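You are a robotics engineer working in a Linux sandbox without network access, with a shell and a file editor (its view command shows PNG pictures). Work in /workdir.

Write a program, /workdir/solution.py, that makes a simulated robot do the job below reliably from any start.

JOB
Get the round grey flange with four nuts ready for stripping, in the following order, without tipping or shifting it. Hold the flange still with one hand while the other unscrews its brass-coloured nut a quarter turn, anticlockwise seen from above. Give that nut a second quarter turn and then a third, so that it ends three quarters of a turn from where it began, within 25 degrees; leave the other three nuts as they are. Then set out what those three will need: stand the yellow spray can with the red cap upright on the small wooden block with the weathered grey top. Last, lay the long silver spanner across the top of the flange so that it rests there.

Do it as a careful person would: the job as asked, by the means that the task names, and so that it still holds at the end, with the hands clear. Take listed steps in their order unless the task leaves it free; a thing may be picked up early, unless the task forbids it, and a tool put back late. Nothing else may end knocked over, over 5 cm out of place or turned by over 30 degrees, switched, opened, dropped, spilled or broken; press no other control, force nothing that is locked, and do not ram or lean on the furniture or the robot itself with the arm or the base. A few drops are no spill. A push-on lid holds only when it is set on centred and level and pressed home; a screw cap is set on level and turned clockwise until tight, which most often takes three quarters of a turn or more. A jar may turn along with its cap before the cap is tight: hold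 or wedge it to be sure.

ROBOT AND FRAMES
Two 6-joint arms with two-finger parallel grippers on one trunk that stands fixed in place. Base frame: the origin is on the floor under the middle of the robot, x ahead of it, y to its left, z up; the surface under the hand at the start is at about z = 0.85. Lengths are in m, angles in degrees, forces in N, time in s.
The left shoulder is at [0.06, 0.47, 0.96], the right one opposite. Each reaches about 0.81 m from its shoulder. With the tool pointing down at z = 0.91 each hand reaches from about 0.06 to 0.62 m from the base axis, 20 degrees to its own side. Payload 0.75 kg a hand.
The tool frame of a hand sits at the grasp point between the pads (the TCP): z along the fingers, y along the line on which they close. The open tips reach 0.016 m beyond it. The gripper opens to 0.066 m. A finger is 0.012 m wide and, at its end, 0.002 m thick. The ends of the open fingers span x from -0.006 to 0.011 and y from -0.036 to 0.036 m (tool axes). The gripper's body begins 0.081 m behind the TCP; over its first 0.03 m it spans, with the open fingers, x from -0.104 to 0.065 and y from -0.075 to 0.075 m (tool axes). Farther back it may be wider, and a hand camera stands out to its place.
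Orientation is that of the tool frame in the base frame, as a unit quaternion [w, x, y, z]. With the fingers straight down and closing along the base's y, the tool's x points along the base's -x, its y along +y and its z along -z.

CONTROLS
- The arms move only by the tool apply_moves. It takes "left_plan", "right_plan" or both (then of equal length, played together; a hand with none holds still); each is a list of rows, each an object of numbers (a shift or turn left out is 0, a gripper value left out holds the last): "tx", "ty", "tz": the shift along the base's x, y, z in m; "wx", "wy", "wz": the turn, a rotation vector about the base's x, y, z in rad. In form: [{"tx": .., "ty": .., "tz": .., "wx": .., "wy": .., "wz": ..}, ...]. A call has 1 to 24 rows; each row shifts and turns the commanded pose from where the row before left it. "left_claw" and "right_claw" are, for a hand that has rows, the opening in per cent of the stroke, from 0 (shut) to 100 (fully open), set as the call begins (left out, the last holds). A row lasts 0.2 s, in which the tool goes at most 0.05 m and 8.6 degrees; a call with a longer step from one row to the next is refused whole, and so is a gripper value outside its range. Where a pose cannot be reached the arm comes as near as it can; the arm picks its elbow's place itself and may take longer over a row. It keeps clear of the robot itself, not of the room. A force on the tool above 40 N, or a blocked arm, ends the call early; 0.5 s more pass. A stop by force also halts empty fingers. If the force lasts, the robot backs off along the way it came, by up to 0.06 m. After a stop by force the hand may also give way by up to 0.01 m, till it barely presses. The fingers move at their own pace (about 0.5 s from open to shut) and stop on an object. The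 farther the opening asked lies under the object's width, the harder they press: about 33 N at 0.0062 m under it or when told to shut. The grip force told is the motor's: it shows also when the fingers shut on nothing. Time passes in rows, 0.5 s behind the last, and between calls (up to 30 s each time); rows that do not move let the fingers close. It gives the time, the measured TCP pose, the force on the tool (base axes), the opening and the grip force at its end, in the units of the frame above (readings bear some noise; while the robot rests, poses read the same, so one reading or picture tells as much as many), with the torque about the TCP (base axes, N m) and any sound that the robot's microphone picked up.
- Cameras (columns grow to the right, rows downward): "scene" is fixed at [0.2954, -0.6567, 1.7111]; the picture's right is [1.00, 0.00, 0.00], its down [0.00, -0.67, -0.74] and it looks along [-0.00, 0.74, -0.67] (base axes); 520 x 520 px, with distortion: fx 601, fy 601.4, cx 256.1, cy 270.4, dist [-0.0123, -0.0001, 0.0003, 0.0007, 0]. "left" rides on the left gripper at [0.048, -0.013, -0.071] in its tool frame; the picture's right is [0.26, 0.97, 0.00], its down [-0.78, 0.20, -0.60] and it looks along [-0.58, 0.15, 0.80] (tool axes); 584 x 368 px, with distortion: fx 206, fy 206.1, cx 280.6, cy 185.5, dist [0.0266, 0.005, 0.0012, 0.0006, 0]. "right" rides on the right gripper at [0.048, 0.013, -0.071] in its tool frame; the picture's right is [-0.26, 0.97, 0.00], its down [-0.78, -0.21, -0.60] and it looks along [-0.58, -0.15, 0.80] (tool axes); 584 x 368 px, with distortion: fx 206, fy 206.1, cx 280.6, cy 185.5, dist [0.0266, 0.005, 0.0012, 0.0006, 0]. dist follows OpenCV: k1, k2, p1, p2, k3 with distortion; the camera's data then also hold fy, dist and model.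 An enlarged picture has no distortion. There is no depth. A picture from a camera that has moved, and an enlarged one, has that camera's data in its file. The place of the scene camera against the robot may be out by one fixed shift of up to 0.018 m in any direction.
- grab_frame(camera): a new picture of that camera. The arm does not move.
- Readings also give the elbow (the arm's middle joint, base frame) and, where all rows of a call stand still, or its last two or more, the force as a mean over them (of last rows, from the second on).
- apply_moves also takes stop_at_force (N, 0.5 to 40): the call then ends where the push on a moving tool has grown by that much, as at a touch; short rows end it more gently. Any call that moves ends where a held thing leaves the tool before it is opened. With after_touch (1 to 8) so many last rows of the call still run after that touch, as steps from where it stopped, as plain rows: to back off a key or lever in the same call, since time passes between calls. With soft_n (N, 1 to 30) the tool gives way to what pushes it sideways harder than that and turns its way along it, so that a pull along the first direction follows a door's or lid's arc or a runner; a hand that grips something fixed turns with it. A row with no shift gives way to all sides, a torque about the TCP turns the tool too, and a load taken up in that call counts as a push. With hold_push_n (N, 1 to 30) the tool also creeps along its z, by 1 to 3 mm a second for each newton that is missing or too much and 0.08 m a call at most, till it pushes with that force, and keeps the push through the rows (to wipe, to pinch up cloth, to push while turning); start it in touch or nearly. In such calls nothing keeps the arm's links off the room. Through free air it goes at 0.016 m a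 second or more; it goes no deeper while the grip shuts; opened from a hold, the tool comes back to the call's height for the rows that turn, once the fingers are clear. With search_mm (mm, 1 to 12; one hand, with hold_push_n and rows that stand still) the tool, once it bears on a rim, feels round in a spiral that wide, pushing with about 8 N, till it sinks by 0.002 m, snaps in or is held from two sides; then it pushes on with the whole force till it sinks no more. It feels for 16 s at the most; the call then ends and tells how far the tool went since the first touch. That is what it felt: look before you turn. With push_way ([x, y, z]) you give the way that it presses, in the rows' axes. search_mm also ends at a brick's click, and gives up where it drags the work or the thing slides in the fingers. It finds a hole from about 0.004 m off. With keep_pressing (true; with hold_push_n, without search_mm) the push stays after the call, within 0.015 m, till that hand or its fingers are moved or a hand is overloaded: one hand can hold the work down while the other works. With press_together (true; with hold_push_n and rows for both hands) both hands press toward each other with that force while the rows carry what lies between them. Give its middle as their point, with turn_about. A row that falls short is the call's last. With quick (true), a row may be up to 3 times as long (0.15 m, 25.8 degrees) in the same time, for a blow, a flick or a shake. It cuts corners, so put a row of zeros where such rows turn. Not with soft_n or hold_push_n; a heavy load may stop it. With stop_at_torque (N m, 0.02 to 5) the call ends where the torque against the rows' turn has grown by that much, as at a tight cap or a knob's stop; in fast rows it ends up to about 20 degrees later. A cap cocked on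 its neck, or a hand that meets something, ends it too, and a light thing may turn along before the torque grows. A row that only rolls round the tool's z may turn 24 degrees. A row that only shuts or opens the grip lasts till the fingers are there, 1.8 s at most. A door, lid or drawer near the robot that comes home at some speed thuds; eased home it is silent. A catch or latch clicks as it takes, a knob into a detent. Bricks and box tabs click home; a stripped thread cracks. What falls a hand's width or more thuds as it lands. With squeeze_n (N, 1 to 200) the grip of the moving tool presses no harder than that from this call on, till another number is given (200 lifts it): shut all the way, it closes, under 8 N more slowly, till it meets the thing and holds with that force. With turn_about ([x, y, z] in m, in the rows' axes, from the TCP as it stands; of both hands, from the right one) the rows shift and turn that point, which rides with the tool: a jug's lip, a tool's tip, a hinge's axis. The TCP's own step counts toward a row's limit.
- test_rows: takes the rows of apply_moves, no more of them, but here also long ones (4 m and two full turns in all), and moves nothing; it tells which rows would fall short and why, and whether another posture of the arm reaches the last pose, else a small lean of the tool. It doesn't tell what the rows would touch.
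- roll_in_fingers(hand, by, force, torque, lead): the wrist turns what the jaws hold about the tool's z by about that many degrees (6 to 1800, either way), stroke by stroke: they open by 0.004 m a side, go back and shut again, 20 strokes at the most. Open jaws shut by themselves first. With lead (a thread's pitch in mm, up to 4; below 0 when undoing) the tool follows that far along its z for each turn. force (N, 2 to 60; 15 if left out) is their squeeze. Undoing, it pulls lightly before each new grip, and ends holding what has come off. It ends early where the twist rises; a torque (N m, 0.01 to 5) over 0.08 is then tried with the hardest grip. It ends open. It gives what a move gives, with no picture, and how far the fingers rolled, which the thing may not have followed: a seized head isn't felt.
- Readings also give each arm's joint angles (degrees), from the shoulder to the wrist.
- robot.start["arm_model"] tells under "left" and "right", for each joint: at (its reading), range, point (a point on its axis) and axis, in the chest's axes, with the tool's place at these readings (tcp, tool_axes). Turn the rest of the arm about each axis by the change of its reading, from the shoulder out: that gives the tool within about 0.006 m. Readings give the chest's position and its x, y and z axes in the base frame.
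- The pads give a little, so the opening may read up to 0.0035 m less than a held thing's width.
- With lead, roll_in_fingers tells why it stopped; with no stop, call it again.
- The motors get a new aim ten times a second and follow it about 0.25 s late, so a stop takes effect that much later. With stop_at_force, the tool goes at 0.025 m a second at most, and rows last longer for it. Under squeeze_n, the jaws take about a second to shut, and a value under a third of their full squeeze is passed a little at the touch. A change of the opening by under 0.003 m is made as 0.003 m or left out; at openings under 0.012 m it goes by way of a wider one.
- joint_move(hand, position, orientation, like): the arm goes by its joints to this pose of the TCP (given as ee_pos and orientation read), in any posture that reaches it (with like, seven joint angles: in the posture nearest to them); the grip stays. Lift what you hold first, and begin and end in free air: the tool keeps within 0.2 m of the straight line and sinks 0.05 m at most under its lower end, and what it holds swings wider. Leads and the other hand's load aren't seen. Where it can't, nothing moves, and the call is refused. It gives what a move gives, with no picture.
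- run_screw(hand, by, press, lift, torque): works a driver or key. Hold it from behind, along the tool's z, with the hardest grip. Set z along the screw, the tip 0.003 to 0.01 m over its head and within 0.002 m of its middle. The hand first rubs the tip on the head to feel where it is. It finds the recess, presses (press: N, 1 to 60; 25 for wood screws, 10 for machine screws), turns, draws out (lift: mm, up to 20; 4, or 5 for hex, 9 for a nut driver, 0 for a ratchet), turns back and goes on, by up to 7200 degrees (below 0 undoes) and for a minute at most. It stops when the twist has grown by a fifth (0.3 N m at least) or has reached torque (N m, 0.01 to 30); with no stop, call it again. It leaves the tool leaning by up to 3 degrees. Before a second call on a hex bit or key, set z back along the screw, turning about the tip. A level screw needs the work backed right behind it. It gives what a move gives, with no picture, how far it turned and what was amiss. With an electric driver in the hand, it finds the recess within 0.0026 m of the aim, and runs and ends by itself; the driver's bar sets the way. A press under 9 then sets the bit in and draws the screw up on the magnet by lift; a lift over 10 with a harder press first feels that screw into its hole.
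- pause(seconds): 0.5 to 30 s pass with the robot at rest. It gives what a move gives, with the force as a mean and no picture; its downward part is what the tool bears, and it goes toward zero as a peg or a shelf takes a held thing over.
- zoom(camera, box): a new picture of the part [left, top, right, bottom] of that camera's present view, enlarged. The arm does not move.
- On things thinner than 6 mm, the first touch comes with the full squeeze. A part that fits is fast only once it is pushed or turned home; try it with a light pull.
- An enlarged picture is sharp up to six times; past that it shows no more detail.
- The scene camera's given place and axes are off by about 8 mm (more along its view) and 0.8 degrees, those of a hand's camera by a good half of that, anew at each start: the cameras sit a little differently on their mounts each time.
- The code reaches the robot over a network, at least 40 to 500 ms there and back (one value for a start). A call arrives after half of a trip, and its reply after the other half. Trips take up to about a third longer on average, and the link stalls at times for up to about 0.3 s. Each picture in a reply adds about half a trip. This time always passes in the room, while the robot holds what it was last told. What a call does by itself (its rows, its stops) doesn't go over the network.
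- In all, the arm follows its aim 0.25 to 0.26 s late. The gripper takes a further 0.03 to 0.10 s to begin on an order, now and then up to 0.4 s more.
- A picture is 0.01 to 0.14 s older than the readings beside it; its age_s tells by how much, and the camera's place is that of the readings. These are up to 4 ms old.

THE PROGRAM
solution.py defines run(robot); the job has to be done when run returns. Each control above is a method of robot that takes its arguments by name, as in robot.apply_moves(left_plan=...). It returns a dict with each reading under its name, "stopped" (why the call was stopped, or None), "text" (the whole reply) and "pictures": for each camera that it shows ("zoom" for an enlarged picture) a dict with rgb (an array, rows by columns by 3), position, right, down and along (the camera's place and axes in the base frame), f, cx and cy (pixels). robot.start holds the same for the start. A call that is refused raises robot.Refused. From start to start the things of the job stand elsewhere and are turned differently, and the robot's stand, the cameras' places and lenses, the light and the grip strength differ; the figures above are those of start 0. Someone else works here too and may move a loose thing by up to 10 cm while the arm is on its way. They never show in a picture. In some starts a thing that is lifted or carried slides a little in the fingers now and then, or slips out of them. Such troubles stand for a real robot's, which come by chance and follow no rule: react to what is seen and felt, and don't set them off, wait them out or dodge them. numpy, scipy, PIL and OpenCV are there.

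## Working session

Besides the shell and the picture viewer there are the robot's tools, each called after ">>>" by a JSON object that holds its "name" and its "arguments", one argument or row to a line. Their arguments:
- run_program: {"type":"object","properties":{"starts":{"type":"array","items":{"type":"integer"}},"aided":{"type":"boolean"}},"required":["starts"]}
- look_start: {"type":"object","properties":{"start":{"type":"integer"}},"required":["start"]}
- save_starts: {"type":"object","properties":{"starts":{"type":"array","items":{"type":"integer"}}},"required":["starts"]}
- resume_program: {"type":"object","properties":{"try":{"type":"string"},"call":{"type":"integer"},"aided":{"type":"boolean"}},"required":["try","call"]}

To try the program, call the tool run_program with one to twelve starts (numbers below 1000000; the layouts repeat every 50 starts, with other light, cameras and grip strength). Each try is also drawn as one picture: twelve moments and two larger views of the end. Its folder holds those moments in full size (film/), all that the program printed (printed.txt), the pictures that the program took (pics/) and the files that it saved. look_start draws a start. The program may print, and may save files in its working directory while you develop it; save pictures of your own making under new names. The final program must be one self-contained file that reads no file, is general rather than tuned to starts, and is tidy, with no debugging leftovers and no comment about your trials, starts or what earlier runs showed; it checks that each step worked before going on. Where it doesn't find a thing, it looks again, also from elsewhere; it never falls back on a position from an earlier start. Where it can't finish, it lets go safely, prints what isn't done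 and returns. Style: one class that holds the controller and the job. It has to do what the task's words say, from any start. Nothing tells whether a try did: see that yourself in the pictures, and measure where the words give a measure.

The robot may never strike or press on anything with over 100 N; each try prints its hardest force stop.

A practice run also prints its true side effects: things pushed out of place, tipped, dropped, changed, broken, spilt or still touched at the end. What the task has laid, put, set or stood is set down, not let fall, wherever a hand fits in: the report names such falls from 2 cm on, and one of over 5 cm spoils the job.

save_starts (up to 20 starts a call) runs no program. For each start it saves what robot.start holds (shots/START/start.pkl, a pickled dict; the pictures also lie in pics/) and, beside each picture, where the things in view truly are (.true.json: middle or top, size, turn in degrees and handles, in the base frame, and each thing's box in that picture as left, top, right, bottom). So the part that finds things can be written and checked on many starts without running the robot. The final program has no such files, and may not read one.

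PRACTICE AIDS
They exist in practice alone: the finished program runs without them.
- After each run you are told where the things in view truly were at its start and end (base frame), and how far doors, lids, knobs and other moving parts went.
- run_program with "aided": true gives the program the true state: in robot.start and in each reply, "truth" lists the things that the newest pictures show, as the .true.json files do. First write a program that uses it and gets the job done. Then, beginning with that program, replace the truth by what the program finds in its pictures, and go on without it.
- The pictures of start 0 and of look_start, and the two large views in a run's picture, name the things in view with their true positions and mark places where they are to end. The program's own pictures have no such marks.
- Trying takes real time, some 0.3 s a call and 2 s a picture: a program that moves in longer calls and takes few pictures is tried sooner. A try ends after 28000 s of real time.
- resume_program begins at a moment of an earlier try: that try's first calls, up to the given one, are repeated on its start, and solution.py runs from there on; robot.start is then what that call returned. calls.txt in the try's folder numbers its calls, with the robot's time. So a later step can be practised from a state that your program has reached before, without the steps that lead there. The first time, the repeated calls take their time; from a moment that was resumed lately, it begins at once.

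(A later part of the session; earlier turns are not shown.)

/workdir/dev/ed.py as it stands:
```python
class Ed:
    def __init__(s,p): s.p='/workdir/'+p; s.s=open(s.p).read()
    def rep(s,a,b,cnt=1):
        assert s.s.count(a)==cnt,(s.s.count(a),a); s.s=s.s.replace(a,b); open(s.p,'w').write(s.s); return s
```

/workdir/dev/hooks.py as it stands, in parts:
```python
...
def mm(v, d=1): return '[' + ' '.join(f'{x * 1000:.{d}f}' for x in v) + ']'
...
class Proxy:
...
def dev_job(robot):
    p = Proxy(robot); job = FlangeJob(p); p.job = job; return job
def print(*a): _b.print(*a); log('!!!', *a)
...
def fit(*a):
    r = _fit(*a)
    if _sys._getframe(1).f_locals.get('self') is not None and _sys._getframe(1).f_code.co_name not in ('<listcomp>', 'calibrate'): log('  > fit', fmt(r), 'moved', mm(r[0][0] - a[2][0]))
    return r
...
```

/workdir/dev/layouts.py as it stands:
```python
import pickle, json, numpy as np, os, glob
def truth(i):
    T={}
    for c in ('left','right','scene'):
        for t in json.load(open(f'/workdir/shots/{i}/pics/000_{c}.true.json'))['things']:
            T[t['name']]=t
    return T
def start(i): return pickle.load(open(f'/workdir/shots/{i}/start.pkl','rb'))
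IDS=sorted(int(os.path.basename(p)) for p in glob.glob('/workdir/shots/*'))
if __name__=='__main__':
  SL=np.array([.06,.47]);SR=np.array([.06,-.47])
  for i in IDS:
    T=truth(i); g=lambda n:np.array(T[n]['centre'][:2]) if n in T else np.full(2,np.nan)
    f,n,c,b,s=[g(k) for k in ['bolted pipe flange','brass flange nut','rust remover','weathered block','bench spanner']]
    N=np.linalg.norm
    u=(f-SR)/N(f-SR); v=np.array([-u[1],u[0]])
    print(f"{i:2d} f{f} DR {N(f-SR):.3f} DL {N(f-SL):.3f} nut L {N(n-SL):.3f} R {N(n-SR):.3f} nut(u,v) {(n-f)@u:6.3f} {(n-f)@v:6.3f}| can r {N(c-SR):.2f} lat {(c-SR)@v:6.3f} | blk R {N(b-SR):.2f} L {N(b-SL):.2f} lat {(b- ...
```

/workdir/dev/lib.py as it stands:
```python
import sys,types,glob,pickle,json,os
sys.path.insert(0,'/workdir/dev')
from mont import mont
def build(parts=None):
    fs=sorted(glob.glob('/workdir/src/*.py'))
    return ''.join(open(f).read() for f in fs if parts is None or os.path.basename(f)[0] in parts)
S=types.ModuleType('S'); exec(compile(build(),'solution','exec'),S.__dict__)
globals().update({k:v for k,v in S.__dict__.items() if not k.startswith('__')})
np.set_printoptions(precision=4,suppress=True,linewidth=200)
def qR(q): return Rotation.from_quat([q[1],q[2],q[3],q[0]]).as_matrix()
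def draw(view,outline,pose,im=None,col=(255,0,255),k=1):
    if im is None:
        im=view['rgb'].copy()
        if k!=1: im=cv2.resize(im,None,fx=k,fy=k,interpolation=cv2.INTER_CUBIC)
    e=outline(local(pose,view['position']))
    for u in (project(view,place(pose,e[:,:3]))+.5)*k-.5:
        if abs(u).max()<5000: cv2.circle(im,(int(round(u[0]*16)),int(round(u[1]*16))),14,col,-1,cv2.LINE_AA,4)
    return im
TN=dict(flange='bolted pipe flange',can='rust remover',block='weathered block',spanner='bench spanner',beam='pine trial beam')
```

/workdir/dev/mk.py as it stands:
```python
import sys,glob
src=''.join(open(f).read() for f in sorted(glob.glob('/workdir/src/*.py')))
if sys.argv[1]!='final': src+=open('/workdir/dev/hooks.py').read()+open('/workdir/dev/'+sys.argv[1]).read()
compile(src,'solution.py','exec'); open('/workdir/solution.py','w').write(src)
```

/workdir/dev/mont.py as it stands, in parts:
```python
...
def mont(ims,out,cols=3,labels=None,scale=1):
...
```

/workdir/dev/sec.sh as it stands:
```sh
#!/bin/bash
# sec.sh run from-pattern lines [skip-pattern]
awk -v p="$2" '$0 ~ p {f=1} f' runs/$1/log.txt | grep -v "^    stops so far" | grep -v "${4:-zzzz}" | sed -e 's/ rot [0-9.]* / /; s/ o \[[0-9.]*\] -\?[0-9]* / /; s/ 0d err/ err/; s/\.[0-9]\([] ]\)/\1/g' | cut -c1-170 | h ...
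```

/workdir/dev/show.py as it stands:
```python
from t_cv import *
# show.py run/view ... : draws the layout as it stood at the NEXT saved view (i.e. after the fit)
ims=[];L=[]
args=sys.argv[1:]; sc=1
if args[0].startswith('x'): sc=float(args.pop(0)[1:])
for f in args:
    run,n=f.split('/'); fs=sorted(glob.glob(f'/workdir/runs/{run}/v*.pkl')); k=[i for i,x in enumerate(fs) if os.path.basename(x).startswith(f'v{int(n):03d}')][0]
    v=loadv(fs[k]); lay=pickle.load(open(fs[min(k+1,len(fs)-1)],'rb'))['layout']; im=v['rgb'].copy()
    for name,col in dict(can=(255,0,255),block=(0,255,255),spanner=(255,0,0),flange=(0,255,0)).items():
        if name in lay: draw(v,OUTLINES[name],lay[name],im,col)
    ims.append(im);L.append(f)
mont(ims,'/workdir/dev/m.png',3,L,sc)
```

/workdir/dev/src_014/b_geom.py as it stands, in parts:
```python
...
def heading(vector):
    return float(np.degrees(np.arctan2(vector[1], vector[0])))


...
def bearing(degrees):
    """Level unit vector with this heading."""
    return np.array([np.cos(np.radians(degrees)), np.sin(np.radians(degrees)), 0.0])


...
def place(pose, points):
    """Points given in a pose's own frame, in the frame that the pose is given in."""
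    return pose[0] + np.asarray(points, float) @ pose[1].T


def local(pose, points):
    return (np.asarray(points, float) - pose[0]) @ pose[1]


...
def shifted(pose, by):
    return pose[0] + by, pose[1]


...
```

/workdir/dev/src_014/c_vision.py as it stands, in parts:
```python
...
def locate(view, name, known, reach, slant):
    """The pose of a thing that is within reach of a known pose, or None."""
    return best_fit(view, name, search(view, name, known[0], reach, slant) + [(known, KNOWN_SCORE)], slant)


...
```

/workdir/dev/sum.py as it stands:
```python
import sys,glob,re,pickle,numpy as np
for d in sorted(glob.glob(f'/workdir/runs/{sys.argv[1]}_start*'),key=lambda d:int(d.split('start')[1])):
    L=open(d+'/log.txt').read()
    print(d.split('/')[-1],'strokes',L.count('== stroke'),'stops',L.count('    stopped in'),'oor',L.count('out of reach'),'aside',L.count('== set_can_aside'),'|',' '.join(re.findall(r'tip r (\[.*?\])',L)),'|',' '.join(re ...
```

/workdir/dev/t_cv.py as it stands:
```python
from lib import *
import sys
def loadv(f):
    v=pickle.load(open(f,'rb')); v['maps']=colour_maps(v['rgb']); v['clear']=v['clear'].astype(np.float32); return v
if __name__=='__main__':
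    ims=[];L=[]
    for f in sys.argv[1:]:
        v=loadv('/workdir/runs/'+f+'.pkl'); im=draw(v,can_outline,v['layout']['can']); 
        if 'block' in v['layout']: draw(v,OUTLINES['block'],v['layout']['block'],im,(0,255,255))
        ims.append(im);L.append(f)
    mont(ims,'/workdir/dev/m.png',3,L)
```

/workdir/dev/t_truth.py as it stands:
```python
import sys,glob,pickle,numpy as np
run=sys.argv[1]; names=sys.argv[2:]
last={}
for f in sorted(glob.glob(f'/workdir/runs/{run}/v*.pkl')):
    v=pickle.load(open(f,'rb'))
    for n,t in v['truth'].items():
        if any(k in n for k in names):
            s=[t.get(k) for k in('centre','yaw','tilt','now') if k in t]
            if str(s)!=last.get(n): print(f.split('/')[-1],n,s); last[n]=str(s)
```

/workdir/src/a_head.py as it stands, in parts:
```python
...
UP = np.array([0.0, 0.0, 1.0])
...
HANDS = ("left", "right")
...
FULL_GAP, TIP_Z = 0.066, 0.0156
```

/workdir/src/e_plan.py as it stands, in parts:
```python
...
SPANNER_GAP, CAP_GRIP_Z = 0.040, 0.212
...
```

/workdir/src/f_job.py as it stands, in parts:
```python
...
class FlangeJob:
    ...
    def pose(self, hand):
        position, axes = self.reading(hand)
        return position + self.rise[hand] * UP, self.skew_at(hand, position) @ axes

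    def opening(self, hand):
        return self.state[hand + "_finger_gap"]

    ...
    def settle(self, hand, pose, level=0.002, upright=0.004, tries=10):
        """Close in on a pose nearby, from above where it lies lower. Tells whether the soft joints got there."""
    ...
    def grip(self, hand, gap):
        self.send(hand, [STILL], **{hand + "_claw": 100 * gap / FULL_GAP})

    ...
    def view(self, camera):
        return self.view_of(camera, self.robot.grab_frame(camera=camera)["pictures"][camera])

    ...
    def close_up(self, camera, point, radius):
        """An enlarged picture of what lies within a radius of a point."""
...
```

>>> {"name": "run_program", "arguments": {
  "starts": [6,11,14,17],
  "aided": true
}}

```text
start 6: the program ran to its end; ended at 449 s after 263 calls; force stops 0; side effects: none; picture: runs/016_start6/film.png
truly, at the start (base frame, m): bolted pipe flange middle [0.546, 0.139, 0.867], turned 78.0 degrees; brass flange nut middle [0.501, 0.11, 0.896], turned to 1080.0 degrees (shut 0.0, open 1440.0); rust remover middle [0.376, -0.209, 0.967], turned -173.0 degrees; weathered block middle [0.372, 0.061, 0.87], turned 99.0 degrees; bench spanner middle [0.238, 0.301, 0.853], turned -80.0 degrees; nut collar middle [0.501, 0.11, 0.89], slid to 0.0053 (shut -0.001, open 0.009); rusty flange nut middle [0.517, 0.184, 0.891], turned to -0.0 degrees (shut 0.0, open 1440.0); impact wrench socket middle [0.568, -0.622, 1.087], turned to 0.0 degrees (shut 0.0, open 360.0); nut collar middle [0.517, 0.184, 0.885], slid to -0.0 (shut -0.001, open 0.009); first brass screw middle [0.54, -0.35, 0.931], slid to 0.0 (shut 0.0, open 0.029); trigger middle [0.641, -0.516, 1.029], slid to -0.0 (shut 0.0, open 0.008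); zinc flange nut middle [0.575, 0.094, 0.891], turned to -0.0 degrees (shut 0.0, open 1440.0); black flange nut middle [0.591, 0.168, 0.891], turned to -0.0 degrees (shut 0.0, open 1440.0); nut collar middle [0.575, 0.094, 0.885], slid to -0.0 (shut -0.001, open 0.009); outer nail middle [0.54, -0.03, 0.93], slid to 0.0 (shut 0.0, open 0.03); nut collar middle [0.591, 0.168, 0.885], slid to -0.0 (shut -0.001, open 0.009)
truly, at the end (base frame, m): bolted pipe flange middle [0.546, 0.139, 0.867], turned 78.0 degrees; brass flange nut middle [0.5, 0.109, 0.898], turned to 1344.5 degrees (shut 0.0, open 1440.0); rust remover middle [0.371, 0.065, 1.008], turned -151.0 degrees; weathered block middle [0.372, 0.061, 0.87], turned 99.0 degrees; bench spanner middle [0.546, 0.138, 0.887], turned -19.0 degrees; impact wrench socket middle [0.568, -0.622, 1.087], turned to 0.0 degrees (shut 0.0, open 360.0); impact driver chuck middle [0.606, -0.732, 1.087], turned to 0.0 degrees (shut 0.0, open 360.0); trigger middle [0.641, -0.624, 1.029], slid to -0.0 (shut 0.0, open 0.008); bracket with rivet middle [0.53, 0.39, 0.885], turned 90.0 degrees; impact wrench middle [0.666, -0.625, 1.019], turned 178.0 degrees; first brass screw middle [0.54, -0.35, 0.931], slid to 0.0 (shut 0.0, open 0.029); rusty flange nut middle [0.516, 0.184, 0.891], turned to -0.0 degrees (shut 0.0, open 1440.0); cordless riveter middle [0.65, -0.515, 1.012], turned -179.0 degrees; cordless drill chuck middle [0.586, -0.838, 1.087], turned to 0.0 degrees (shut 0.0, open 360.0); trigger middle [0.641, -0.734, 1.029], slid to -0.0 (shut 0.0, open 0.008); nut collar middle [0.516, 0.184, 0.885], slid to -0.0 (shut -0.001, open 0.009)
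truly, parts that move: brass flange nut turns from 0 (shut) to 1440 (open) degrees: 1080 at the start, 1080 to 1344.5 on the way, 1344.5 at the end; nut collar slides from -1 (shut) to 9 (open) mm: 5.3 at the start, -0 to 6.5 on the way, -0 at the end; rusty flange nut turns from 0 (shut) to 1440 (open) degrees: -0 at the start, -0 to -0 on the way, -0 at the end; impact wrench socket turns from 0 (shut) to 360 (open) degrees: 0 at the start, 0 to 0 on the way, 0 at the end; first brass screw slides from 0 (shut) to 29 (open) mm: 0 at the start, 0 to 0 on the way, 0 at the end; trigger slides from 0 (shut) to 8 (open) mm: -0 at the start, -0 to -0 on the way, -0 at the end; zinc flange nut turns from 0 (shut) to 1440 (open) degrees: -0 at the start, -0 to -0 on the way, -0 at the end; black flange nut turns from 0 (shut) to 1440 (open) degrees: -0 at the start, -0 to -0 on the way, -0 at the end
Trouble: the can is not between the fingers.
Trouble: the can is not between the fingers.
Trouble: the can is not between the fingers.
Trouble: the can is not between the fingers.
Done: the nut is turned by 266 degrees, the can and the spanner are set out.

start 11: the program ran to its end; ended at 399 s after 220 calls; force stops 0; side effects: none; picture: runs/016_start11/film.png
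truly, at the start (base frame, m): bolted pipe flange middle [0.54, 0.247, 0.867], turned -75.0 degrees; brass flange nut middle [0.567, 0.294, 0.896], turned to 1080.0 degrees (shut 0.0, open 1440.0); rust remover middle [0.388, -0.214, 0.967], turned -104.0 degrees; weathered block middle [0.333, 0.026, 0.87], turned -6.0 degrees; bench spanner middle [0.363, 0.356, 0.853], turned 100.0 degrees; impact wrench socket middle [0.568, -0.572, 1.087], turned to 0.0 degrees (shut 0.0, open 360.0); zinc flange nut middle [0.493, 0.274, 0.891], turned to -0.0 degrees (shut 0.0, open 1440.0); nut collar middle [0.493, 0.274, 0.885], slid to -0.0 (shut -0.001, open 0.009); black flange nut middle [0.513, 0.2, 0.891], turned to -0.0 degrees (shut 0.0, open 1440.0); trigger middle [0.641, -0.466, 1.029], slid to -0.0 (shut 0.0, open 0.008); first brass screw middle [0.54, -0.3, 0.931], slid to 0.0 (shut 0.0, open 0.029); impact driver chuck middle [0.606, -0.682, 1.087], turned to 0.0 degrees (shut 0.0, open 360.0); trigger middle [0.641, -0.574, 1.029], slid to -0.0 (shut 0.0, open 0.008); rusty flange nut middle [0.587, 0.22, 0.891], turned to -0.0 degrees (shut 0.0, open 1440.0); bracket with rivet middle [0.53, 0.44, 0.885], turned 90.0 degrees; cordless riveter middle [0.65, -0.465, 1.012], turned -179.0 degrees
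truly, at the end (base frame, m): bolted pipe flange middle [0.54, 0.247, 0.867], turned -75.0 degrees; brass flange nut middle [0.567, 0.294, 0.898], turned to 1348.0 degrees (shut 0.0, open 1440.0); rust remover middle [0.335, 0.021, 1.008], turned -78.0 degrees; weathered block middle [0.333, 0.026, 0.87], turned -6.0 degrees; bench spanner middle [0.552, 0.254, 0.887], turned -157.0 degrees; impact wrench socket middle [0.568, -0.572, 1.087], turned to 0.0 degrees (shut 0.0, open 360.0); impact driver chuck middle [0.606, -0.682, 1.087], turned to 0.0 degrees (shut 0.0, open 360.0); zinc flange nut middle [0.493, 0.274, 0.891], turned to -0.0 degrees (shut 0.0, open 1440.0); nut collar middle [0.493, 0.274, 0.885], slid to -0.0 (shut -0.001, open 0.009); trigger middle [0.641, -0.574, 1.029], slid to -0.0 (shut 0.0, open 0.008); cordless drill chuck middle [0.586, -0.788, 1.087], turned to 0.0 degrees (shut 0.0, open 360.0); trigger middle [0.641, -0.684, 1.029], slid to -0.0 (shut 0.0, open 0.008); bracket with rivet middle [0.53, 0.44, 0.885], turned 90.0 degrees; impact wrench middle [0.666, -0.575, 1.019], turned 178.0 degrees; nut collar middle [0.567, 0.294, 0.892], slid to 0.0066 (shut -0.001, open 0.009); black flange nut middle [0.513, 0.2, 0.891], turned to -0.0 degrees (shut 0.0, open 1440.0)
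truly, parts that move: brass flange nut turns from 0 (shut) to 1440 (open) degrees: 1080 at the start, 1080 to 1348 on the way, 1348 at the end; impact wrench socket turns from 0 (shut) to 360 (open) degrees: 0 at the start, 0 to 0 on the way, 0 at the end; zinc flange nut turns from 0 (shut) to 1440 (open) degrees: -0 at the start, -0 to -0 on the way, -0 at the end; nut collar slides from -1 (shut) to 9 (open) mm: -0 at the start, -0 to 6.6 on the way, 6.6 at the end; black flange nut turns from 0 (shut) to 1440 (open) degrees: -0 at the start, -0 to -0 on the way, -0 at the end; trigger slides from 0 (shut) to 8 (open) mm: -0 at the start, -0 to -0 on the way, -0 at the end; first brass screw slides from 0 (shut) to 29 (open) mm: 0 at the start, 0 to 0 on the way, 0 at the end; impact driver chuck turns from 0 (shut) to 360 (open) degrees: 0 at the start, 0 to 0 on the way, 0 at the end
Trouble: the spanner is not between the fingers.
Done: the nut is turned by 269 degrees, the can and the spanner are set out.

start 14: the program ran to its end; ended at 503 s after 258 calls; force stops 0; side effects: none; picture: runs/016_start14/film.png
truly, at the start (base frame, m): bolted pipe flange middle [0.587, 0.143, 0.867], turned 76.0 degrees; brass flange nut middle [0.541, 0.115, 0.896], turned to 1080.0 degrees (shut 0.0, open 1440.0); rust remover middle [0.287, -0.217, 0.967], turned 129.0 degrees; weathered block middle [0.28, -0.02, 0.87], turned 29.0 degrees; bench spanner middle [0.261, 0.233, 0.853], turned -101.0 degrees; outer nail middle [0.54, -0.03, 0.93], slid to 0.0 (shut 0.0, open 0.03); inner nail middle [0.54, -0.1, 0.93], slid to 0.0 (shut 0.0, open 0.03); nut collar middle [0.541, 0.115, 0.89], slid to 0.0053 (shut -0.001, open 0.009);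 black screw middle [0.54, -0.19, 0.902], slid to 0.029 (shut 0.0, open 0.029); rusty flange nut middle [0.559, 0.189, 0.891], turned to -0.0 degrees (shut 0.0, open 1440.0); nut collar middle [0.559, 0.189, 0.885], slid to -0.0 (shut -0.001, open 0.009); pine trial beam middle [0.54, -0.19, 0.885], turned 90.0 degrees; second brass screw middle [0.54, -0.27, 0.931], slid to 0.0 (shut 0.0, open 0.029); bracket with rivet middle [0.53, 0.39, 0.885], turned 90.0 degrees; zinc flange nut middle [0.615, 0.097, 0.891], turned to -0.0 degrees (shut 0.0, open 1440.0); black flange nut middle [0.633, 0.171, 0.891], turned to -0.0 degrees (shut 0.0, open 1440.0)
truly, at the end (base frame, m): bolted pipe flange middle [0.587, 0.143, 0.867], turned 76.0 degrees; brass flange nut middle [0.541, 0.115, 0.898], turned to 1347.6 degrees (shut 0.0, open 1440.0); rust remover middle [0.283, -0.026, 1.008], turned 144.0 degrees; weathered block middle [0.28, -0.02, 0.87], turned 29.0 degrees; bench spanner middle [0.58, 0.149, 0.887], turned -26.0 degrees; impact wrench socket middle [0.568, -0.622, 1.087], turned to 0.0 degrees (shut 0.0, open 360.0); impact driver chuck middle [0.606, -0.732, 1.087], turned to 0.0 degrees (shut 0.0, open 360.0); trigger middle [0.641, -0.624, 1.029], slid to -0.0 (shut 0.0, open 0.008); bracket with rivet middle [0.53, 0.39, 0.885], turned 90.0 degrees; impact wrench middle [0.666, -0.625, 1.019], turned 178.0 degrees; cordless drill chuck middle [0.586, -0.838, 1.087], turned to 0.0 degrees (shut 0.0, open 360.0); first brass screw middle [0.54, -0.35, 0.931], slid to 0.0 (shut 0.0, open 0.029); trigger middle [0.641, -0.734, 1.029], slid to -0.0 (shut 0.0, open 0.008); cordless riveter middle [0.65, -0.515, 1.012], turned -179.0 degrees; direction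 switch middle [0.662, -0.741, 1.051], slid to 0.006 (shut -0.006, open 0.006); cable splice middle [0.51, 0.57, 0.857], turned 90.0 degrees
truly, parts that move: brass flange nut turns from 0 (shut) to 1440 (open) degrees: 1080 at the start, 1079.9 to 1347.6 on the way, 1347.6 at the end; outer nail slides from 0 (shut) to 30 (open) mm: 0 at the start, 0 to 0 on the way, 0 at the end; inner nail slides from 0 (shut) to 30 (open) mm: 0 at the start, 0 to 0 on the way, 0 at the end; nut collar slides from -1 (shut) to 9 (open) mm: 5.3 at the start, -0 to 6.6 on the way, -0 at the end; black screw slides from 0 (shut) to 29 (open) mm: 29 at the start, 29 to 29 on the way, 29 at the end; rusty flange nut turns from 0 (shut) to 1440 (open) degrees: -0 at the start, -0 to -0 on the way, -0 at the end; second brass screw slides from 0 (shut) to 29 (open) mm: 0 at the start, 0 to 0 on the way, 0 at the end; zinc flange nut turns from 0 (shut) to 1440 (open) degrees: -0 at the start, -0 to -0 on the way, -0 at the end
Done: the nut is turned by 269 degrees, the can and the spanner are set out.

start 17: the program ran to its end; ended at 389 s after 243 calls; force stops 0; side effects: none; picture: runs/016_start17/film.png
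truly, at the start (base frame, m): bolted pipe flange middle [0.555, 0.09, 0.867], turned 114.0 degrees; brass flange nut middle [0.536, 0.04, 0.896], turned to 1080.0 degrees (shut 0.0, open 1440.0); rust remover middle [0.364, -0.317, 0.967], turned 89.0 degrees; weathered block middle [0.359, -0.037, 0.87], turned 16.0 degrees; bench spanner middle [0.282, 0.191, 0.853], turned 101.0 degrees; rusty flange nut middle [0.505, 0.109, 0.891], turned to -0.0 degrees (shut 0.0, open 1440.0); nut collar middle [0.536, 0.04, 0.89], slid to 0.0053 (shut -0.001, open 0.009); outer nail middle [0.59, -0.08, 0.93], slid to 0.0 (shut 0.0, open 0.03); inner nail middle [0.59, -0.15, 0.93], slid to 0.0 (shut 0.0, open 0.03); black flange nut middle [0.574, 0.141, 0.891], turned to -0.0 degrees (shut 0.0, open 1440.0); nut collar middle [0.574, 0.141, 0.885], slid to -0.0 (shut -0.001, open 0.009); black screw middle [0.59, -0.24, 0.902], slid to 0.029 (shut 0.0, open 0.029); pine trial beam middle [0.59, -0.24, 0.885], turned 90.0 degrees; zinc flange nut middle [0.605, 0.071, 0.891], turned to -0.0 degrees (shut 0.0, open 1440.0); nut collar middle [0.605, 0.071, 0.885], slid to -0.0 (shut -0.001, open 0.009); second brass screw middle [0.59, -0.32, 0.931], slid to 0.0 (shut 0.0, open 0.029)
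truly, at the end (base frame, m): bolted pipe flange middle [0.555, 0.091, 0.867], turned 114.0 degrees; brass flange nut middle [0.536, 0.04, 0.898], turned to 1345.4 degrees (shut 0.0, open 1440.0); rust remover middle [0.361, -0.039, 1.008], turned 119.0 degrees; weathered block middle [0.359, -0.037, 0.87], turned 16.0 degrees; bench spanner middle [0.545, 0.107, 0.887], turned 126.0 degrees; impact wrench socket middle [0.619, -0.671, 1.087], turned to 0.0 degrees (shut 0.0, open 360.0); first brass screw middle [0.59, -0.4, 0.931], slid to 0.0 (shut 0.0, open 0.029); trigger middle [0.692, -0.565, 1.029], slid to -0.0 (shut 0.0, open 0.008); bracket with rivet middle [0.58, 0.34, 0.885], turned 90.0 degrees; impact driver chuck middle [0.656, -0.781, 1.087], turned to 0.0 degrees (shut 0.0, open 360.0); trigger middle [0.692, -0.674, 1.029], slid to -0.0 (shut 0.0, open 0.008); cable splice middle [0.56, 0.52, 0.857], turned 90.0 degrees; rusty flange nut middle [0.505, 0.11, 0.891], turned to -0.0 degrees (shut 0.0, open 1440.0); nut collar middle [0.505, 0.11, 0.885], slid to -0.0 (shut -0.001, open 0.009)
truly, parts that move: brass flange nut turns from 0 (shut) to 1440 (open) degrees: 1080 at the start, 1078.3 to 1347.1 on the way, 1345.4 at the end; rusty flange nut turns from 0 (shut) to 1440 (open) degrees: -0 at the start, -0 to -0 on the way, -0 at the end; nut collar slides from -1 (shut) to 9 (open) mm: 5.3 at the start, -0 to 6.5 on the way, -0 at the end; outer nail slides from 0 (shut) to 30 (open) mm: 0 at the start, 0 to 0 on the way, 0 at the end; inner nail slides from 0 (shut) to 30 (open) mm: 0 at the start, 0 to 0 on the way, 0 at the end; black flange nut turns from 0 (shut) to 1440 (open) degrees: -0 at the start, -0 to -0 on the way, -0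 at the end; black screw slides from 0 (shut) to 29 (open) mm: 29 at the start, 29 to 29 on the way, 29 at the end; zinc flange nut turns from 0 (shut) to 1440 (open) degrees: -0 at the start, -0 to -0 on the way, -0 at the end
Done: the nut is turned by 267 degrees, the can and the spanner are set out.
```

```bash
cd /workdir && python3 dev/sum.py 016; awk '/== stand_can/{f=1} f' runs/016_start6/log.txt | grep -v "^  v\|best_fit\|settle" | sed -e 's/ rot [0-9.]* / /; s/ o \[[0-9.]*\] -\?[0-9]* / /; s/ 0d err/ err/' | grep -A5 "right_claw=0" | cut -c1-230 | head -60; python3 dev/t_truth.py 016_start6 "rust rem"
```

```text
016_start6 strokes 10 stops 0 oor 0 aside 0 | [67.2 0.9] | -1.1 0
016_start11 strokes 12 stops 1 oor 0 aside 0 | [68.5 -3.5] |  0
016_start14 strokes 14 stops 0 oor 1 aside 1 | [67.3 0.2] | -2.7 0
016_start17 strokes 17 stops 0 oor 0 aside 0 | [61.7 1.3] | 0.4 0
#150 t242 R1 right_claw=0.0 [368.0 -191.2 1075.4] cmd [0.0 0.0 0.0] err [-0.4 1.1 0.2] F [-7 -8 -0] gap 49.9 32N 
== let_go
#151 t243 R1 right_claw=100.0 [368.1 -191.1 1075.6] cmd [0.0 0.0 0.0] err [0.1 0.1 0.2] F [-8 -7 -2] gap 65.9 0N 
#152 t246 R9 [311.1 -242.7 1113.7] cmd [-60.5 -54.6 38.2] err [3.5 3.0 -0.1] F [9 8 4] gap 65.9 0N 
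!!! Trouble: the can is not between the fingers.
== withdraw
--
#166 t267 R1 right_claw=0.0 [368.5 -191.1 1075.3] cmd [0.0 0.0 0.0] err [-0.1 0.5 0.2] F [0 0 3] gap 49.3 33N 
== let_go
#167 t268 R1 right_claw=100.0 [368.4 -191.2 1075.0] cmd [0.0 0.0 0.0] err [-0.1 -0.1 -0.3] F [1 -0 2] gap 66.1 0N 
#168 t271 R9 [309.3 -242.4 1107.0] cmd [-61.0 -54.7 37.3] 1d err [1.9 3.5 -5.3] F [8 9 3] gap 66.1 0N 
!!! Trouble: the can is not between the fingers.
== withdraw
--
#183 t294 R1 right_claw=0.0 [367.3 -193.2 1069.0] cmd [0.0 0.0 0.0] err [0.6 -1.1 -1.0] F [2 4 3] gap 50.0 33N 
== let_go
#184 t295 R1 right_claw=100.0 [367.0 -193.5 1068.4] cmd [0.0 0.0 0.0] err [-0.3 -0.3 -0.6] F [1 1 -0] gap 66.1 0N 
#185 t297 R9 [310.3 -246.4 1101.4] cmd [-60.7 -54.8 37.5] err [4.0 1.9 -4.5] F [10 9 2] gap 66.1 0N 
!!! Trouble: the can is not between the fingers.
== withdraw
--
#199 t319 R1 right_claw=0.0 [369.7 -191.6 1074.0] cmd [0.0 0.0 0.0] err [0.2 1.1 -0.6] F [0 0 2] gap 49.5 33N 
== let_go
#200 t320 R1 right_claw=100.0 [369.6 -191.6 1073.8] cmd [0.0 0.0 0.0] err [-0.1 0.0 -0.2] F [3 -2 1] gap 65.5 0N 
#201 t323 R9 [311.4 -243.3 1107.0] cmd [-60.7 -54.6 37.9] err [2.5 2.9 -4.7] F [10 10 2] gap 65.5 0N 
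!!! Trouble: the can is not between the fingers.
== withdraw
--
#214 t344 R1 right_claw=0.0 [367.4 -193.2 1075.3] cmd [0.0 0.0 0.0] err [-0.1 1.8 0.0] F [-9 -5 0] gap 50.9 33N 
== carry_can
#215 t346 R7 [372.3 -189.1 1128.3] cmd [0.0 0.0 71.9] 1d err [4.9 4.1 -18.9] F [5 2 -13] gap 50.8 33N 
#216 t351 R24 [353.5 77.1 1159.9] cmd [-16.7 268.9 18.9] 20d err [-2.1 -2.7 12.7] F [1 2 4] gap 50.8 32N 
#217 t352 R3 [354.7 80.5 1149.0] cmd [2.1 2.7 -12.4] err [-0.9 0.7 1.5] F [0 2 4] gap 50.8 32N 
  > sight_can_over_block (False) -> (([344.5 79.9 929.7] yaw 0.0 tilt 1.5), [ 0.0121 -0.001  -0.    ], False)
v000_left.pkl rust remover [[0.376, -0.209, 0.967], -173.0, 0]
v154_scene.pkl rust remover [[0.376, -0.209, 0.968], -173.0, 0]
v218_scene.pkl rust remover [[0.361, 0.068, 1.034], -150.0, 1]
v222_scene.pkl rust remover [[0.371, 0.066, 1.008], -151.0, 0]
v228_scene.pkl rust remover [[0.371, 0.065, 1.008], -151.0, 0]
```

```bash
cd /workdir && bash dev/sec.sh 016_start6 "== pick_can" 26 "zzz"; grep -h -A1 "right_claw=0" runs/01[3-6]*/log.txt | grep "gap [45]" | sed 's/.*gap//' | awk '{printf "%s ", $1}'; cd dev; python3 show.py 016_start6/218 016_start6/$(ls ../runs/016_start6/v14*_right.pkl | tail -1 | sed 's/.*\/v//; s/_.*//')
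```

```text
== pick_can
#141 t229 R1 right_claw=100 [310 -560 1172] cmd [0 0 0] err [-0 0 -0] F [9 -4 5] gap 65 0N 
#142 t232 R14 [286 -252 1164] cmd [-17 308 -15] 64d err [-6 -0 7] F [1 0 8] gap 65 0N 
  v143_right
  > best_fit (can, 2) -> ([383 -209 838] yaw -0 tilt 1.6)
#144 t236 R13 [325 -253 1096] cmd [37 -4 -59] 45d err [1 4 -8] F [8 8 5] gap 65 0N 
#145 t236 R2 [330 -252 1099] cmd [9 4 2] err [-4 -3 0] F [-8 -7 -3] gap 65 0N 
#146 t237 R2 [334 -248 1099] cmd [4 3 -0] err [-0 -0 0] F [-8 -8 -4] gap 65 0N 
  > settle (right, 0.004, 0.008, 4) -> True
  v147_right
  > best_fit (can, 2) -> ([362 -194 850] yaw 0 tilt 1.3)
#148 t239 R4 [335 -225 1091] cmd [-0 24 -7] 3d err [1 -1 -0] F [-7 -8 -2] gap 65 0N 
  > settle (right, 0.003, 0.006, 6) -> True
#149 t241 R6 [368 -192 1075] cmd [32 31 -16] err [0 1 0] F [-9 -7 -2] gap 65 0N 
  > settle (right, 0.003, 0.006, 6) -> True
#150 t242 R1 right_claw=0 [368 -191 1075] cmd [0 0 0] err [-0 1 0] F [-7 -8 -0] gap 49 32N 
== let_go
#151 t243 R1 right_claw=100 [368 -191 1075] cmd [0 0 0] err [0 0 0] F [-8 -7 -2] gap 65 0N 
#152 t246 R9 [311 -242 1113] cmd [-60 -54 38] err [3 3 -0] F [9 8 4] gap 65 0N 
!!! Trouble: the can is not between the fingers.
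== withdraw
#153 t251 R23 [300 -559 1170] cmd [-6 -316 53] 81d err [-4 -0 2] F [-8 5 -12] gap 65 0N 
== stand_can
  v154_scene
  > best_fit (can, 0.8) -> ([358 -190 848] yaw 0 tilt 0.5)
  > best_fit (block, 0.8) -> ([356 79 849] yaw 98 tilt 0.5)
53.5 53.5 54.3 53.6 54.0 53.4 53.5 53.1 53.1 53.1 53.3 53.1 53.1 53.4 53.3 53.0 53.3 53.6 54.0 53.8 53.2 53.7 53.2 53.2 53.8 53.6 53.4 53.7 53.4 52.8 53.8 53.6 53.2 49.9 49.3 50.0 49.5 50.9 
```

View /workdir/dev/m.png

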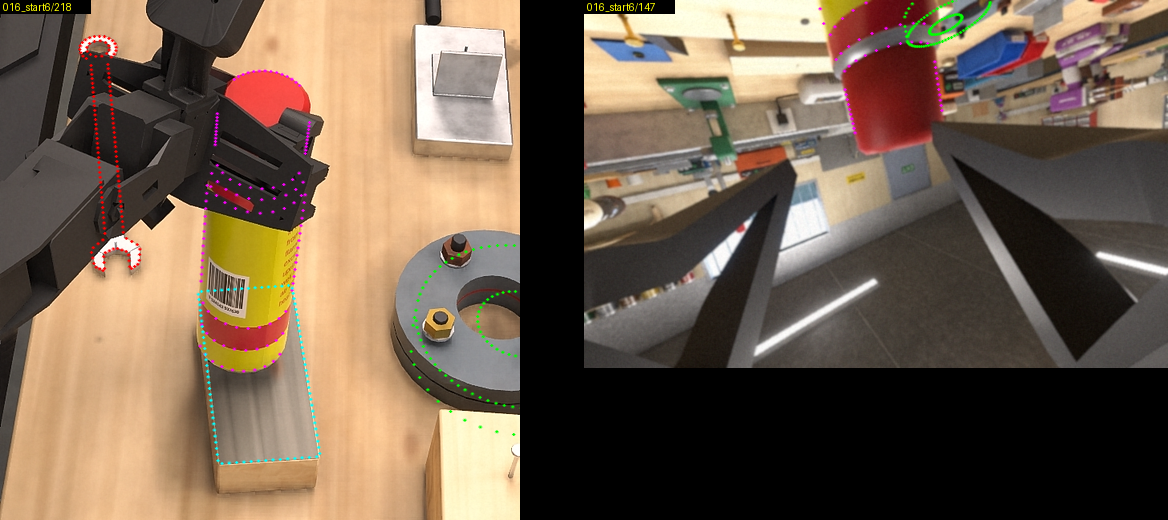

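```bash
cd /workdir && for r in 013_start6 016_start6 016_start11 016_start14 014_start8; do echo $r; grep "skew" runs/$r/log.txt | awk 'NR>=2 && NR<=4'; grep -B7 "right_claw=0.0.*gap [45]" runs/$r/log.txt | grep -v "settle\|^  v" | sed -e 's/ o \[[0-9.]*\] -\?[0-9]* / /; s/ 0d err/ err/' | cut -c1-150 | tail -5; done; sed -n 1,60p dev/t_tips.py | head -30
```

```text
013_start6
     skew [1.0 2.8 3.1] rise [-0.2]
     skew [-0.2 3.3 3.1] rise [-7.6]
     skew [-0.1 3.5 3.1] rise [-7.1]
#188 t290 R4 [351.5 -220.4 1104.3] cmd [4.5 22.1 -12.9] 2d err [0.5 -2.1 3.1] rot 0.3 F [-2 -2 5] gap 65.5 0N 
#189 t291 R2 [351.5 -217.5 1098.8] cmd [-0.5 2.1 -6.6] err [0.5 0.8 1.1] rot 0.5 F [0 -3 4] gap 65.5 0N 
#190 t293 R5 [377.9 -193.4 1070.2] cmd [30.5 26.0 -21.6] err [-4.1 -1.9 -7.0] rot 0.7 F [-8 -9 -3] gap 65.5 0N 
#191 t294 R2 [382.0 -191.2 1069.2] cmd [4.1 1.9 -1.4] err [-0.0 0.3 0.4] rot 0.8 F [-11 -7 -4] gap 65.5 0N 
#192 t295 R1 right_claw=0.0 [382.7 -191.1 1069.3] cmd [0.0 0.0 0.0] err [0.7 0.1 0.1] rot 0.8 F [-9 -5 1] gap 53.1 33N 
016_start6
     skew [1.0 2.9 3.1] rise [0.0]
     skew [-0.3 3.3 3.1] rise [-7.5]
     skew [-0.2 3.4 3.1] rise [-7.3]
--
  > best_fit (can, 2) -> ([364.1 -194.2 850.1] yaw 0.0 tilt 1.1)
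#212 t341 R4 [335.4 -225.8 1093.5] cmd [0.4 23.2 -7.6] 3d err [1.0 -1.4 2.1] rot 0.5 F [-5 -4 1] gap 65.5 0N 
#213 t342 R6 [367.5 -195.0 1075.3] cmd [32.8 31.6 -17.8] err [-0.7 -0.8 -0.4] rot 0.6 F [-9 -7 -2] gap 65.5 0N 
#214 t344 R1 right_claw=0.0 [367.4 -193.2 1075.3] cmd [0.0 0.0 0.0] err [-0.1 1.8 0.0] rot 0.5 F [-9 -5 0] gap 50.9 33N 
016_start11
     skew [2.5 1.7 -2.0] rise [1.6]
     skew [3.9 1.4 -2.0] rise [-3.8]
     skew [4.2 1.0 -2.0] rise [-2.4]
#146 t247 R3 [362.0 -228.1 1107.2] cmd [15.1 3.0 -14.4] 1d err [-0.6 0.8 2.5] rot 0.3 F [-1 -0 5] gap 66.1 0N 
#147 t248 R2 [363.3 -229.0 1101.4] cmd [0.6 -0.8 -6.7] err [0.7 -0.1 0.9] rot 0.3 F [-1 2 7] gap 66.1 0N 
#148 t250 R5 [388.5 -209.4 1068.6] cmd [27.0 22.2 -25.9] err [-1.8 -2.6 -6.9] rot 0.7 F [-8 -8 -3] gap 66.1 0N 
#149 t251 R2 [391.1 -207.2 1065.2] cmd [1.8 2.6 -3.8] err [0.8 -0.4 0.4] rot 0.7 F [-7 -7 -2] gap 66.1 0N 
#150 t252 R1 right_claw=0.0 [391.7 -206.3 1065.8] cmd [0.0 0.0 0.0] err [0.6 0.9 0.6] rot 0.5 F [-8 -6 -0] gap 52.8 33N 
016_start14
     skew [-2.6 -1.5 1.7] rise [4.4]
     skew [-2.6 -1.8 1.7] rise [4.4]
     skew [-2.5 -1.6 1.7] rise [4.0]
#208 t393 R3 [340.6 -205.1 1105.6] cmd [12.6 5.5 -16.8] 1d err [-1.5 1.2 1.4] rot 1.3 F [-0 1 7] gap 65.9 0N 
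#209 t394 R2 [342.6 -206.9 1099.5] cmd [1.5 -1.2 -6.8] err [0.5 -0.6 0.7] rot 1.4 F [0 1 8] gap 65.9 0N 
#210 t396 R5 [363.2 -187.6 1068.6] cmd [20.5 20.1 -29.4] err [0.1 -0.8 -1.5] rot 1.2 F [-1 -2 5] gap 65.9 0N 
#211 t397 R2 [363.5 -186.4 1060.8] cmd [-0.1 0.8 -9.3] err [0.4 0.4 1.5] rot 1.4 F [2 -1 8] gap 65.9 0N 
#212 t399 R1 right_claw=0.0 [363.4 -186.5 1060.5] cmd [0.0 0.0 0.0] err [-0.1 -0.1 -0.3] rot 1.5 F [-2 -4 1] gap 53.6 33N 
014_start8
     skew [-1.4 -1.9 0.5] rise [8.8]
     skew [-2.0 -2.3 0.5] rise [6.0]
     skew [-2.0 -2.1 0.5] rise [5.9]
  > best_fit (can, 2) -> ([346.6 -238.2 847.3] yaw -0.0 tilt 0.9)
#163 t286 R3 [327.8 -254.7 1097.3] cmd [7.0 12.7 -14.5] 1d err [1.1 -0.9 -1.6] rot 0.4 F [1 1 8] gap 65.8 0N 
#164 t288 R5 [348.8 -235.9 1067.5] cmd [21.2 18.9 -30.6] err [-0.2 -0.1 0.8] rot 0.6 F [0 -0 8] gap 65.8 0N 
#165 t289 R2 [349.3 -235.4 1056.8] cmd [0.2 0.1 -11.3] err [0.3 0.4 0.6] rot 0.7 F [1 0 8] gap 65.8 0N 
#166 t291 R1 right_claw=0.0 [349.1 -235.0 1056.5] cmd [0.0 0.0 0.0] err [-0.2 0.4 -0.3] rot 0.9 F [1 2 9] gap 53.2 32N 
from calib import *
from layouts import start,IDS
def make(d,it):
    gap=it[2]
    def outline(eye):
        parts=[]
        for s in (1,-1):
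            a=np.array([d['xa'],s*(gap/2+d['y0']),TIP_Z]); b=np.array([d['xb'],s*(gap/2+d['y0']),TIP_Z]); c=a+[0,s*d['t'],0]
            pts=[c+[d['ox'],s*d['oy'],-.025],c,a,b,b+[d['ix'],s*d['iy'],-.025]]
            segs=[(pts[0],pts[1],12),(pts[2],pts[3],8),(pts[3],pts[4],12)]
            for p,q,n in segs:
                parts.append(line(p,q,n,DARKER) if s*SG>0 else line(q,p,n,DARKER))
        return np.vstack(parts)
    return outline
SG=1
dims=dict(xa=.0085,xb=-.0015,y0=0.,t=.001,ox=.009,oy=.007,ix=-.010,iy=.001)
items=[];ims=[]
for i in IDS:
    st=start(i)
    for h in ('left','right'):
        v=make_view(st['pictures'][h]); pose=np.array(st[h+'_ee_pos']),qR(st[h+'_orientation'])
        it=[v,pose,st[h+'_finger_gap'],pose,i,h]
        if not items:
            for SG in (1,-1): print(SG,fit(v,make(dims,it),pose,[.005]*3+[.1]*3,.005)[1])
            SG=max((1,-1),key=lambda g:(globals().update(SG=g),fit(v,make(dims,it),pose,[.005]*3+[.1]*3,.005)[1])[1]); print('SG',SG)
        it[1],sup,_=fit(v,make(dims,it),pose,[.005]*3+[.1]*3,.005)
        if sup>.5: items.append(it)
print(len(items))
for k in range(2):
    dims=calibrate(items,make,dims,[.005]*3+[.1]*3,rounds=3,w0=.001)
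```

```bash
cd /workdir/dev && cat > t_tmp.py <<'E'
from t_cv import *
ims=[]
for f in ['016_start6/v147_right']+[x[len('/workdir/runs/'):-4] for x in sorted(glob.glob('/workdir/runs/013_start6/v18*_right.pkl'))[-1:]]:
    v=loadv('/workdir/runs/'+f+'.pkl'); seen=locate(v,'can',v['layout']['can'],.03,2); T=v['tools']['right']
    print(f,seen[0],'cap in tool',local(T,place(seen,[0,0,CAP_GRIP_Z])),'pitch',np.degrees(np.arcsin(-T[1][2,2])),'eye',local(seen,v['position']),fit(v,can_outline,seen,[.02,.02,.008,2,2,.01],.003)[1:])
    im=draw(v,can_outline,seen,k=4); ims.append(im[:800,700:1700])
mont(ims,'/workdir/dev/m.png',2,['a','b'],.8)
E
python3 t_tmp.py
```

```text
016_start6/v147_right [ 0.3629 -0.194   0.8502] cap in tool [0.001  0.0219 0.0675] pitch 25.532519389383477 eye [-0.1058 -0.0949  0.2291] (0.9290472425376229, 0.4351851851851852)
013_start6/v187_right [ 0.3824 -0.1899  0.8496] cap in tool [0.0027 0.0157 0.0738] pitch 35.67344466601081 eye [-0.1078 -0.089   0.2621] (0.9841269841269841, 0.5163934426229508)
```

View /workdir/dev/m.png

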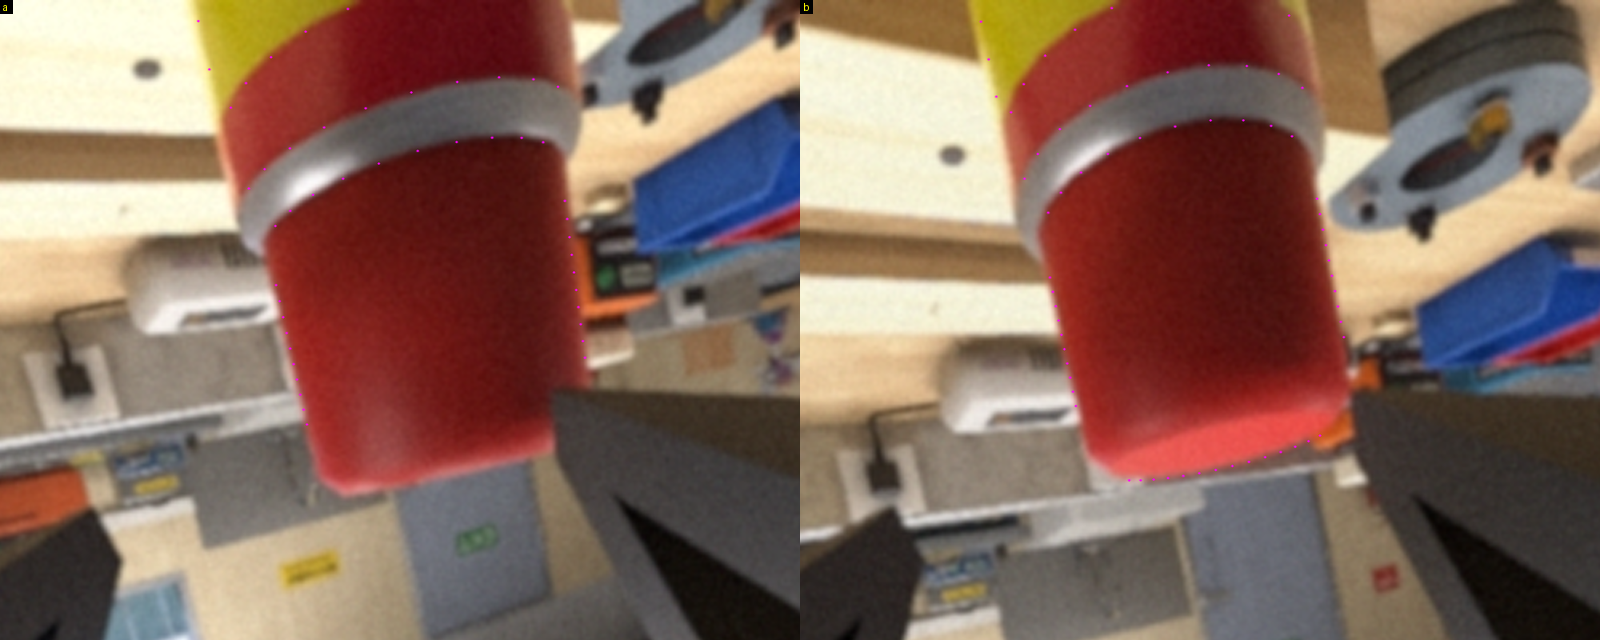

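```bash
cd /workdir && cat > dev/e9.py <<'E'
def run(robot):
    j = dev_job(robot); h='right'
    P=j.pose(h); z=P[1][:,2]; fwd=bearing(heading(z))
    for name,d in [('here',0*UP),('fwd6',.006*fwd),('fwd12',.012*fwd),('fwd18',.018*fwd),('low',-.010*UP)]:
        j.settle(h,shifted(P,d),.002,.003,5)
        j.grip(h,0); print(name,mm(j.pose(h)[0]-P[0]),round(j.opening(h)*1000,1))
        if name in('here','fwd12'):
            j.close_up('scene',P[0],.07); j.view(h)
        j.grip(h,FULL_GAP)
E
python3 dev/mk.py e9.py
```

```text
(no output)
```

>>> {"name": "resume_program", "arguments": {
  "try": "016_start6",
  "call": 149,
  "aided": true
}}

```text
start 6: the program crashed; ended at 242 s after 1 calls; force stops 0; side effects: aerosol is still touched; picture: runs/017_start6/film.png
truly, at the start (base frame, m): bolted pipe flange middle [0.546, 0.139, 0.867], turned 78.0 degrees; brass flange nut middle [0.501, 0.11, 0.896], turned to 1080.0 degrees (shut 0.0, open 1440.0); rust remover middle [0.376, -0.209, 0.967], turned -173.0 degrees; weathered block middle [0.372, 0.061, 0.87], turned 99.0 degrees; bench spanner middle [0.238, 0.301, 0.853], turned -80.0 degrees; nut collar middle [0.501, 0.11, 0.89], slid to 0.0053 (shut -0.001, open 0.009); rusty flange nut middle [0.517, 0.184, 0.891], turned to -0.0 degrees (shut 0.0, open 1440.0); impact wrench socket middle [0.568, -0.622, 1.087], turned to 0.0 degrees (shut 0.0, open 360.0); nut collar middle [0.517, 0.184, 0.885], slid to -0.0 (shut -0.001, open 0.009); first brass screw middle [0.54, -0.35, 0.931], slid to 0.0 (shut 0.0, open 0.029); trigger middle [0.641, -0.516, 1.029], slid to -0.0 (shut 0.0, open 0.008); zinc flange nut middle [0.575, 0.094, 0.891], turned to -0.0 degrees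 (shut 0.0, open 1440.0); black flange nut middle [0.591, 0.168, 0.891], turned to -0.0 degrees (shut 0.0, open 1440.0); nut collar middle [0.575, 0.094, 0.885], slid to -0.0 (shut -0.001, open 0.009); outer nail middle [0.54, -0.03, 0.93], slid to 0.0 (shut 0.0, open 0.03); nut collar middle [0.591, 0.168, 0.885], slid to -0.0 (shut -0.001, open 0.009)
truly, at the end (base frame, m): bolted pipe flange middle [0.546, 0.139, 0.867], turned 78.0 degrees; brass flange nut middle [0.5, 0.109, 0.898], turned to 1344.5 degrees (shut 0.0, open 1440.0); rust remover middle [0.376, -0.209, 0.968], turned -173.0 degrees; weathered block middle [0.372, 0.061, 0.87], turned 99.0 degrees; bench spanner middle [0.238, 0.301, 0.853], turned -80.0 degrees; second brass screw middle [0.54, -0.27, 0.931], slid to 0.0 (shut 0.0, open 0.029); black screw middle [0.54, -0.19, 0.902], slid to 0.029 (shut 0.0, open 0.029); inner nail middle [0.54, -0.1, 0.93], slid to 0.0 (shut 0.0, open 0.03); pine trial beam middle [0.54, -0.19, 0.885], turned 90.0 degrees; outer nail middle [0.54, -0.03, 0.93], slid to 0.0 (shut 0.0, open 0.03); claw hammer middle [0.67, -0.216, 0.862], turned -90.0 degrees; nut collar middle [0.5, 0.109, 0.892], slid to 0.0065 (shut -0.001, open 0.009); bracket with rivet middle [0.53, 0.39, 0.885], turned 90.0 degrees; zinc flange nut middle [0.575, 0.093, 0.891], turned to -0.0 degrees (shut 0.0, open 1440.0); nut collar middle [0.575, 0.093, 0.885], slid to -0.0 (shut -0.001, open 0.009); rusty flange nut middle [0.516, 0.184, 0.891], turned to -0.0 degrees (shut 0.0, open 1440.0)
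truly, parts that move: brass flange nut turns from 0 (shut) to 1440 (open) degrees: 1080 at the start, 1080 to 1344.5 on the way, 1344.5 at the end; nut collar slides from -1 (shut) to 9 (open) mm: 5.3 at the start, -0 to 6.5 on the way, -0 at the end; rusty flange nut turns from 0 (shut) to 1440 (open) degrees: -0 at the start, -0 to -0 on the way, -0 at the end; impact wrench socket turns from 0 (shut) to 360 (open) degrees: 0 at the start, 0 to 0 on the way, 0 at the end; first brass screw slides from 0 (shut) to 29 (open) mm: 0 at the start, 0 to 0 on the way, 0 at the end; trigger slides from 0 (shut) to 8 (open) mm: -0 at the start, -0 to -0 on the way, -0 at the end; zinc flange nut turns from 0 (shut) to 1440 (open) degrees: -0 at the start, -0 to -0 on the way, -0 at the end; black flange nut turns from 0 (shut) to 1440 (open) degrees: -0 at the start, -0 to -0 on the way, -0 at the end
here [-0.6 1.1 -0.1] 49.9
Traceback (most recent call last):
  File "solution.py", line 1655, in run
    j.close_up('scene',P[0],.07); j.view(h)
    ~~~~~~~~~~^^^^^^^^^^^^^^^^^^
  File "solution.py", line 1075, in close_up
    whole = self.placed(camera, self.robot.start["pictures"][camera], self.start_poses.get(camera))
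                                ~~~~~~~~~~~~~~~~~~~~~~~~~~~~^^^^^^^^
KeyError: 'scene'
```

```bash
cd /workdir && python3 - <<'E'
import sys; sys.path.insert(0,'dev')
from ed import Ed
Ed('dev/hooks.py').rep('''    p = Proxy(robot); job =''','''    for c in (*HANDS, 'scene'):
        if c not in robot.start.setdefault('pictures', {}): robot.start['pictures'][c] = robot.grab_frame(camera=c)['pictures'][c]
    p = Proxy(robot); job =''')
E
python3 dev/mk.py e9.py
```

```text
(no output)
```

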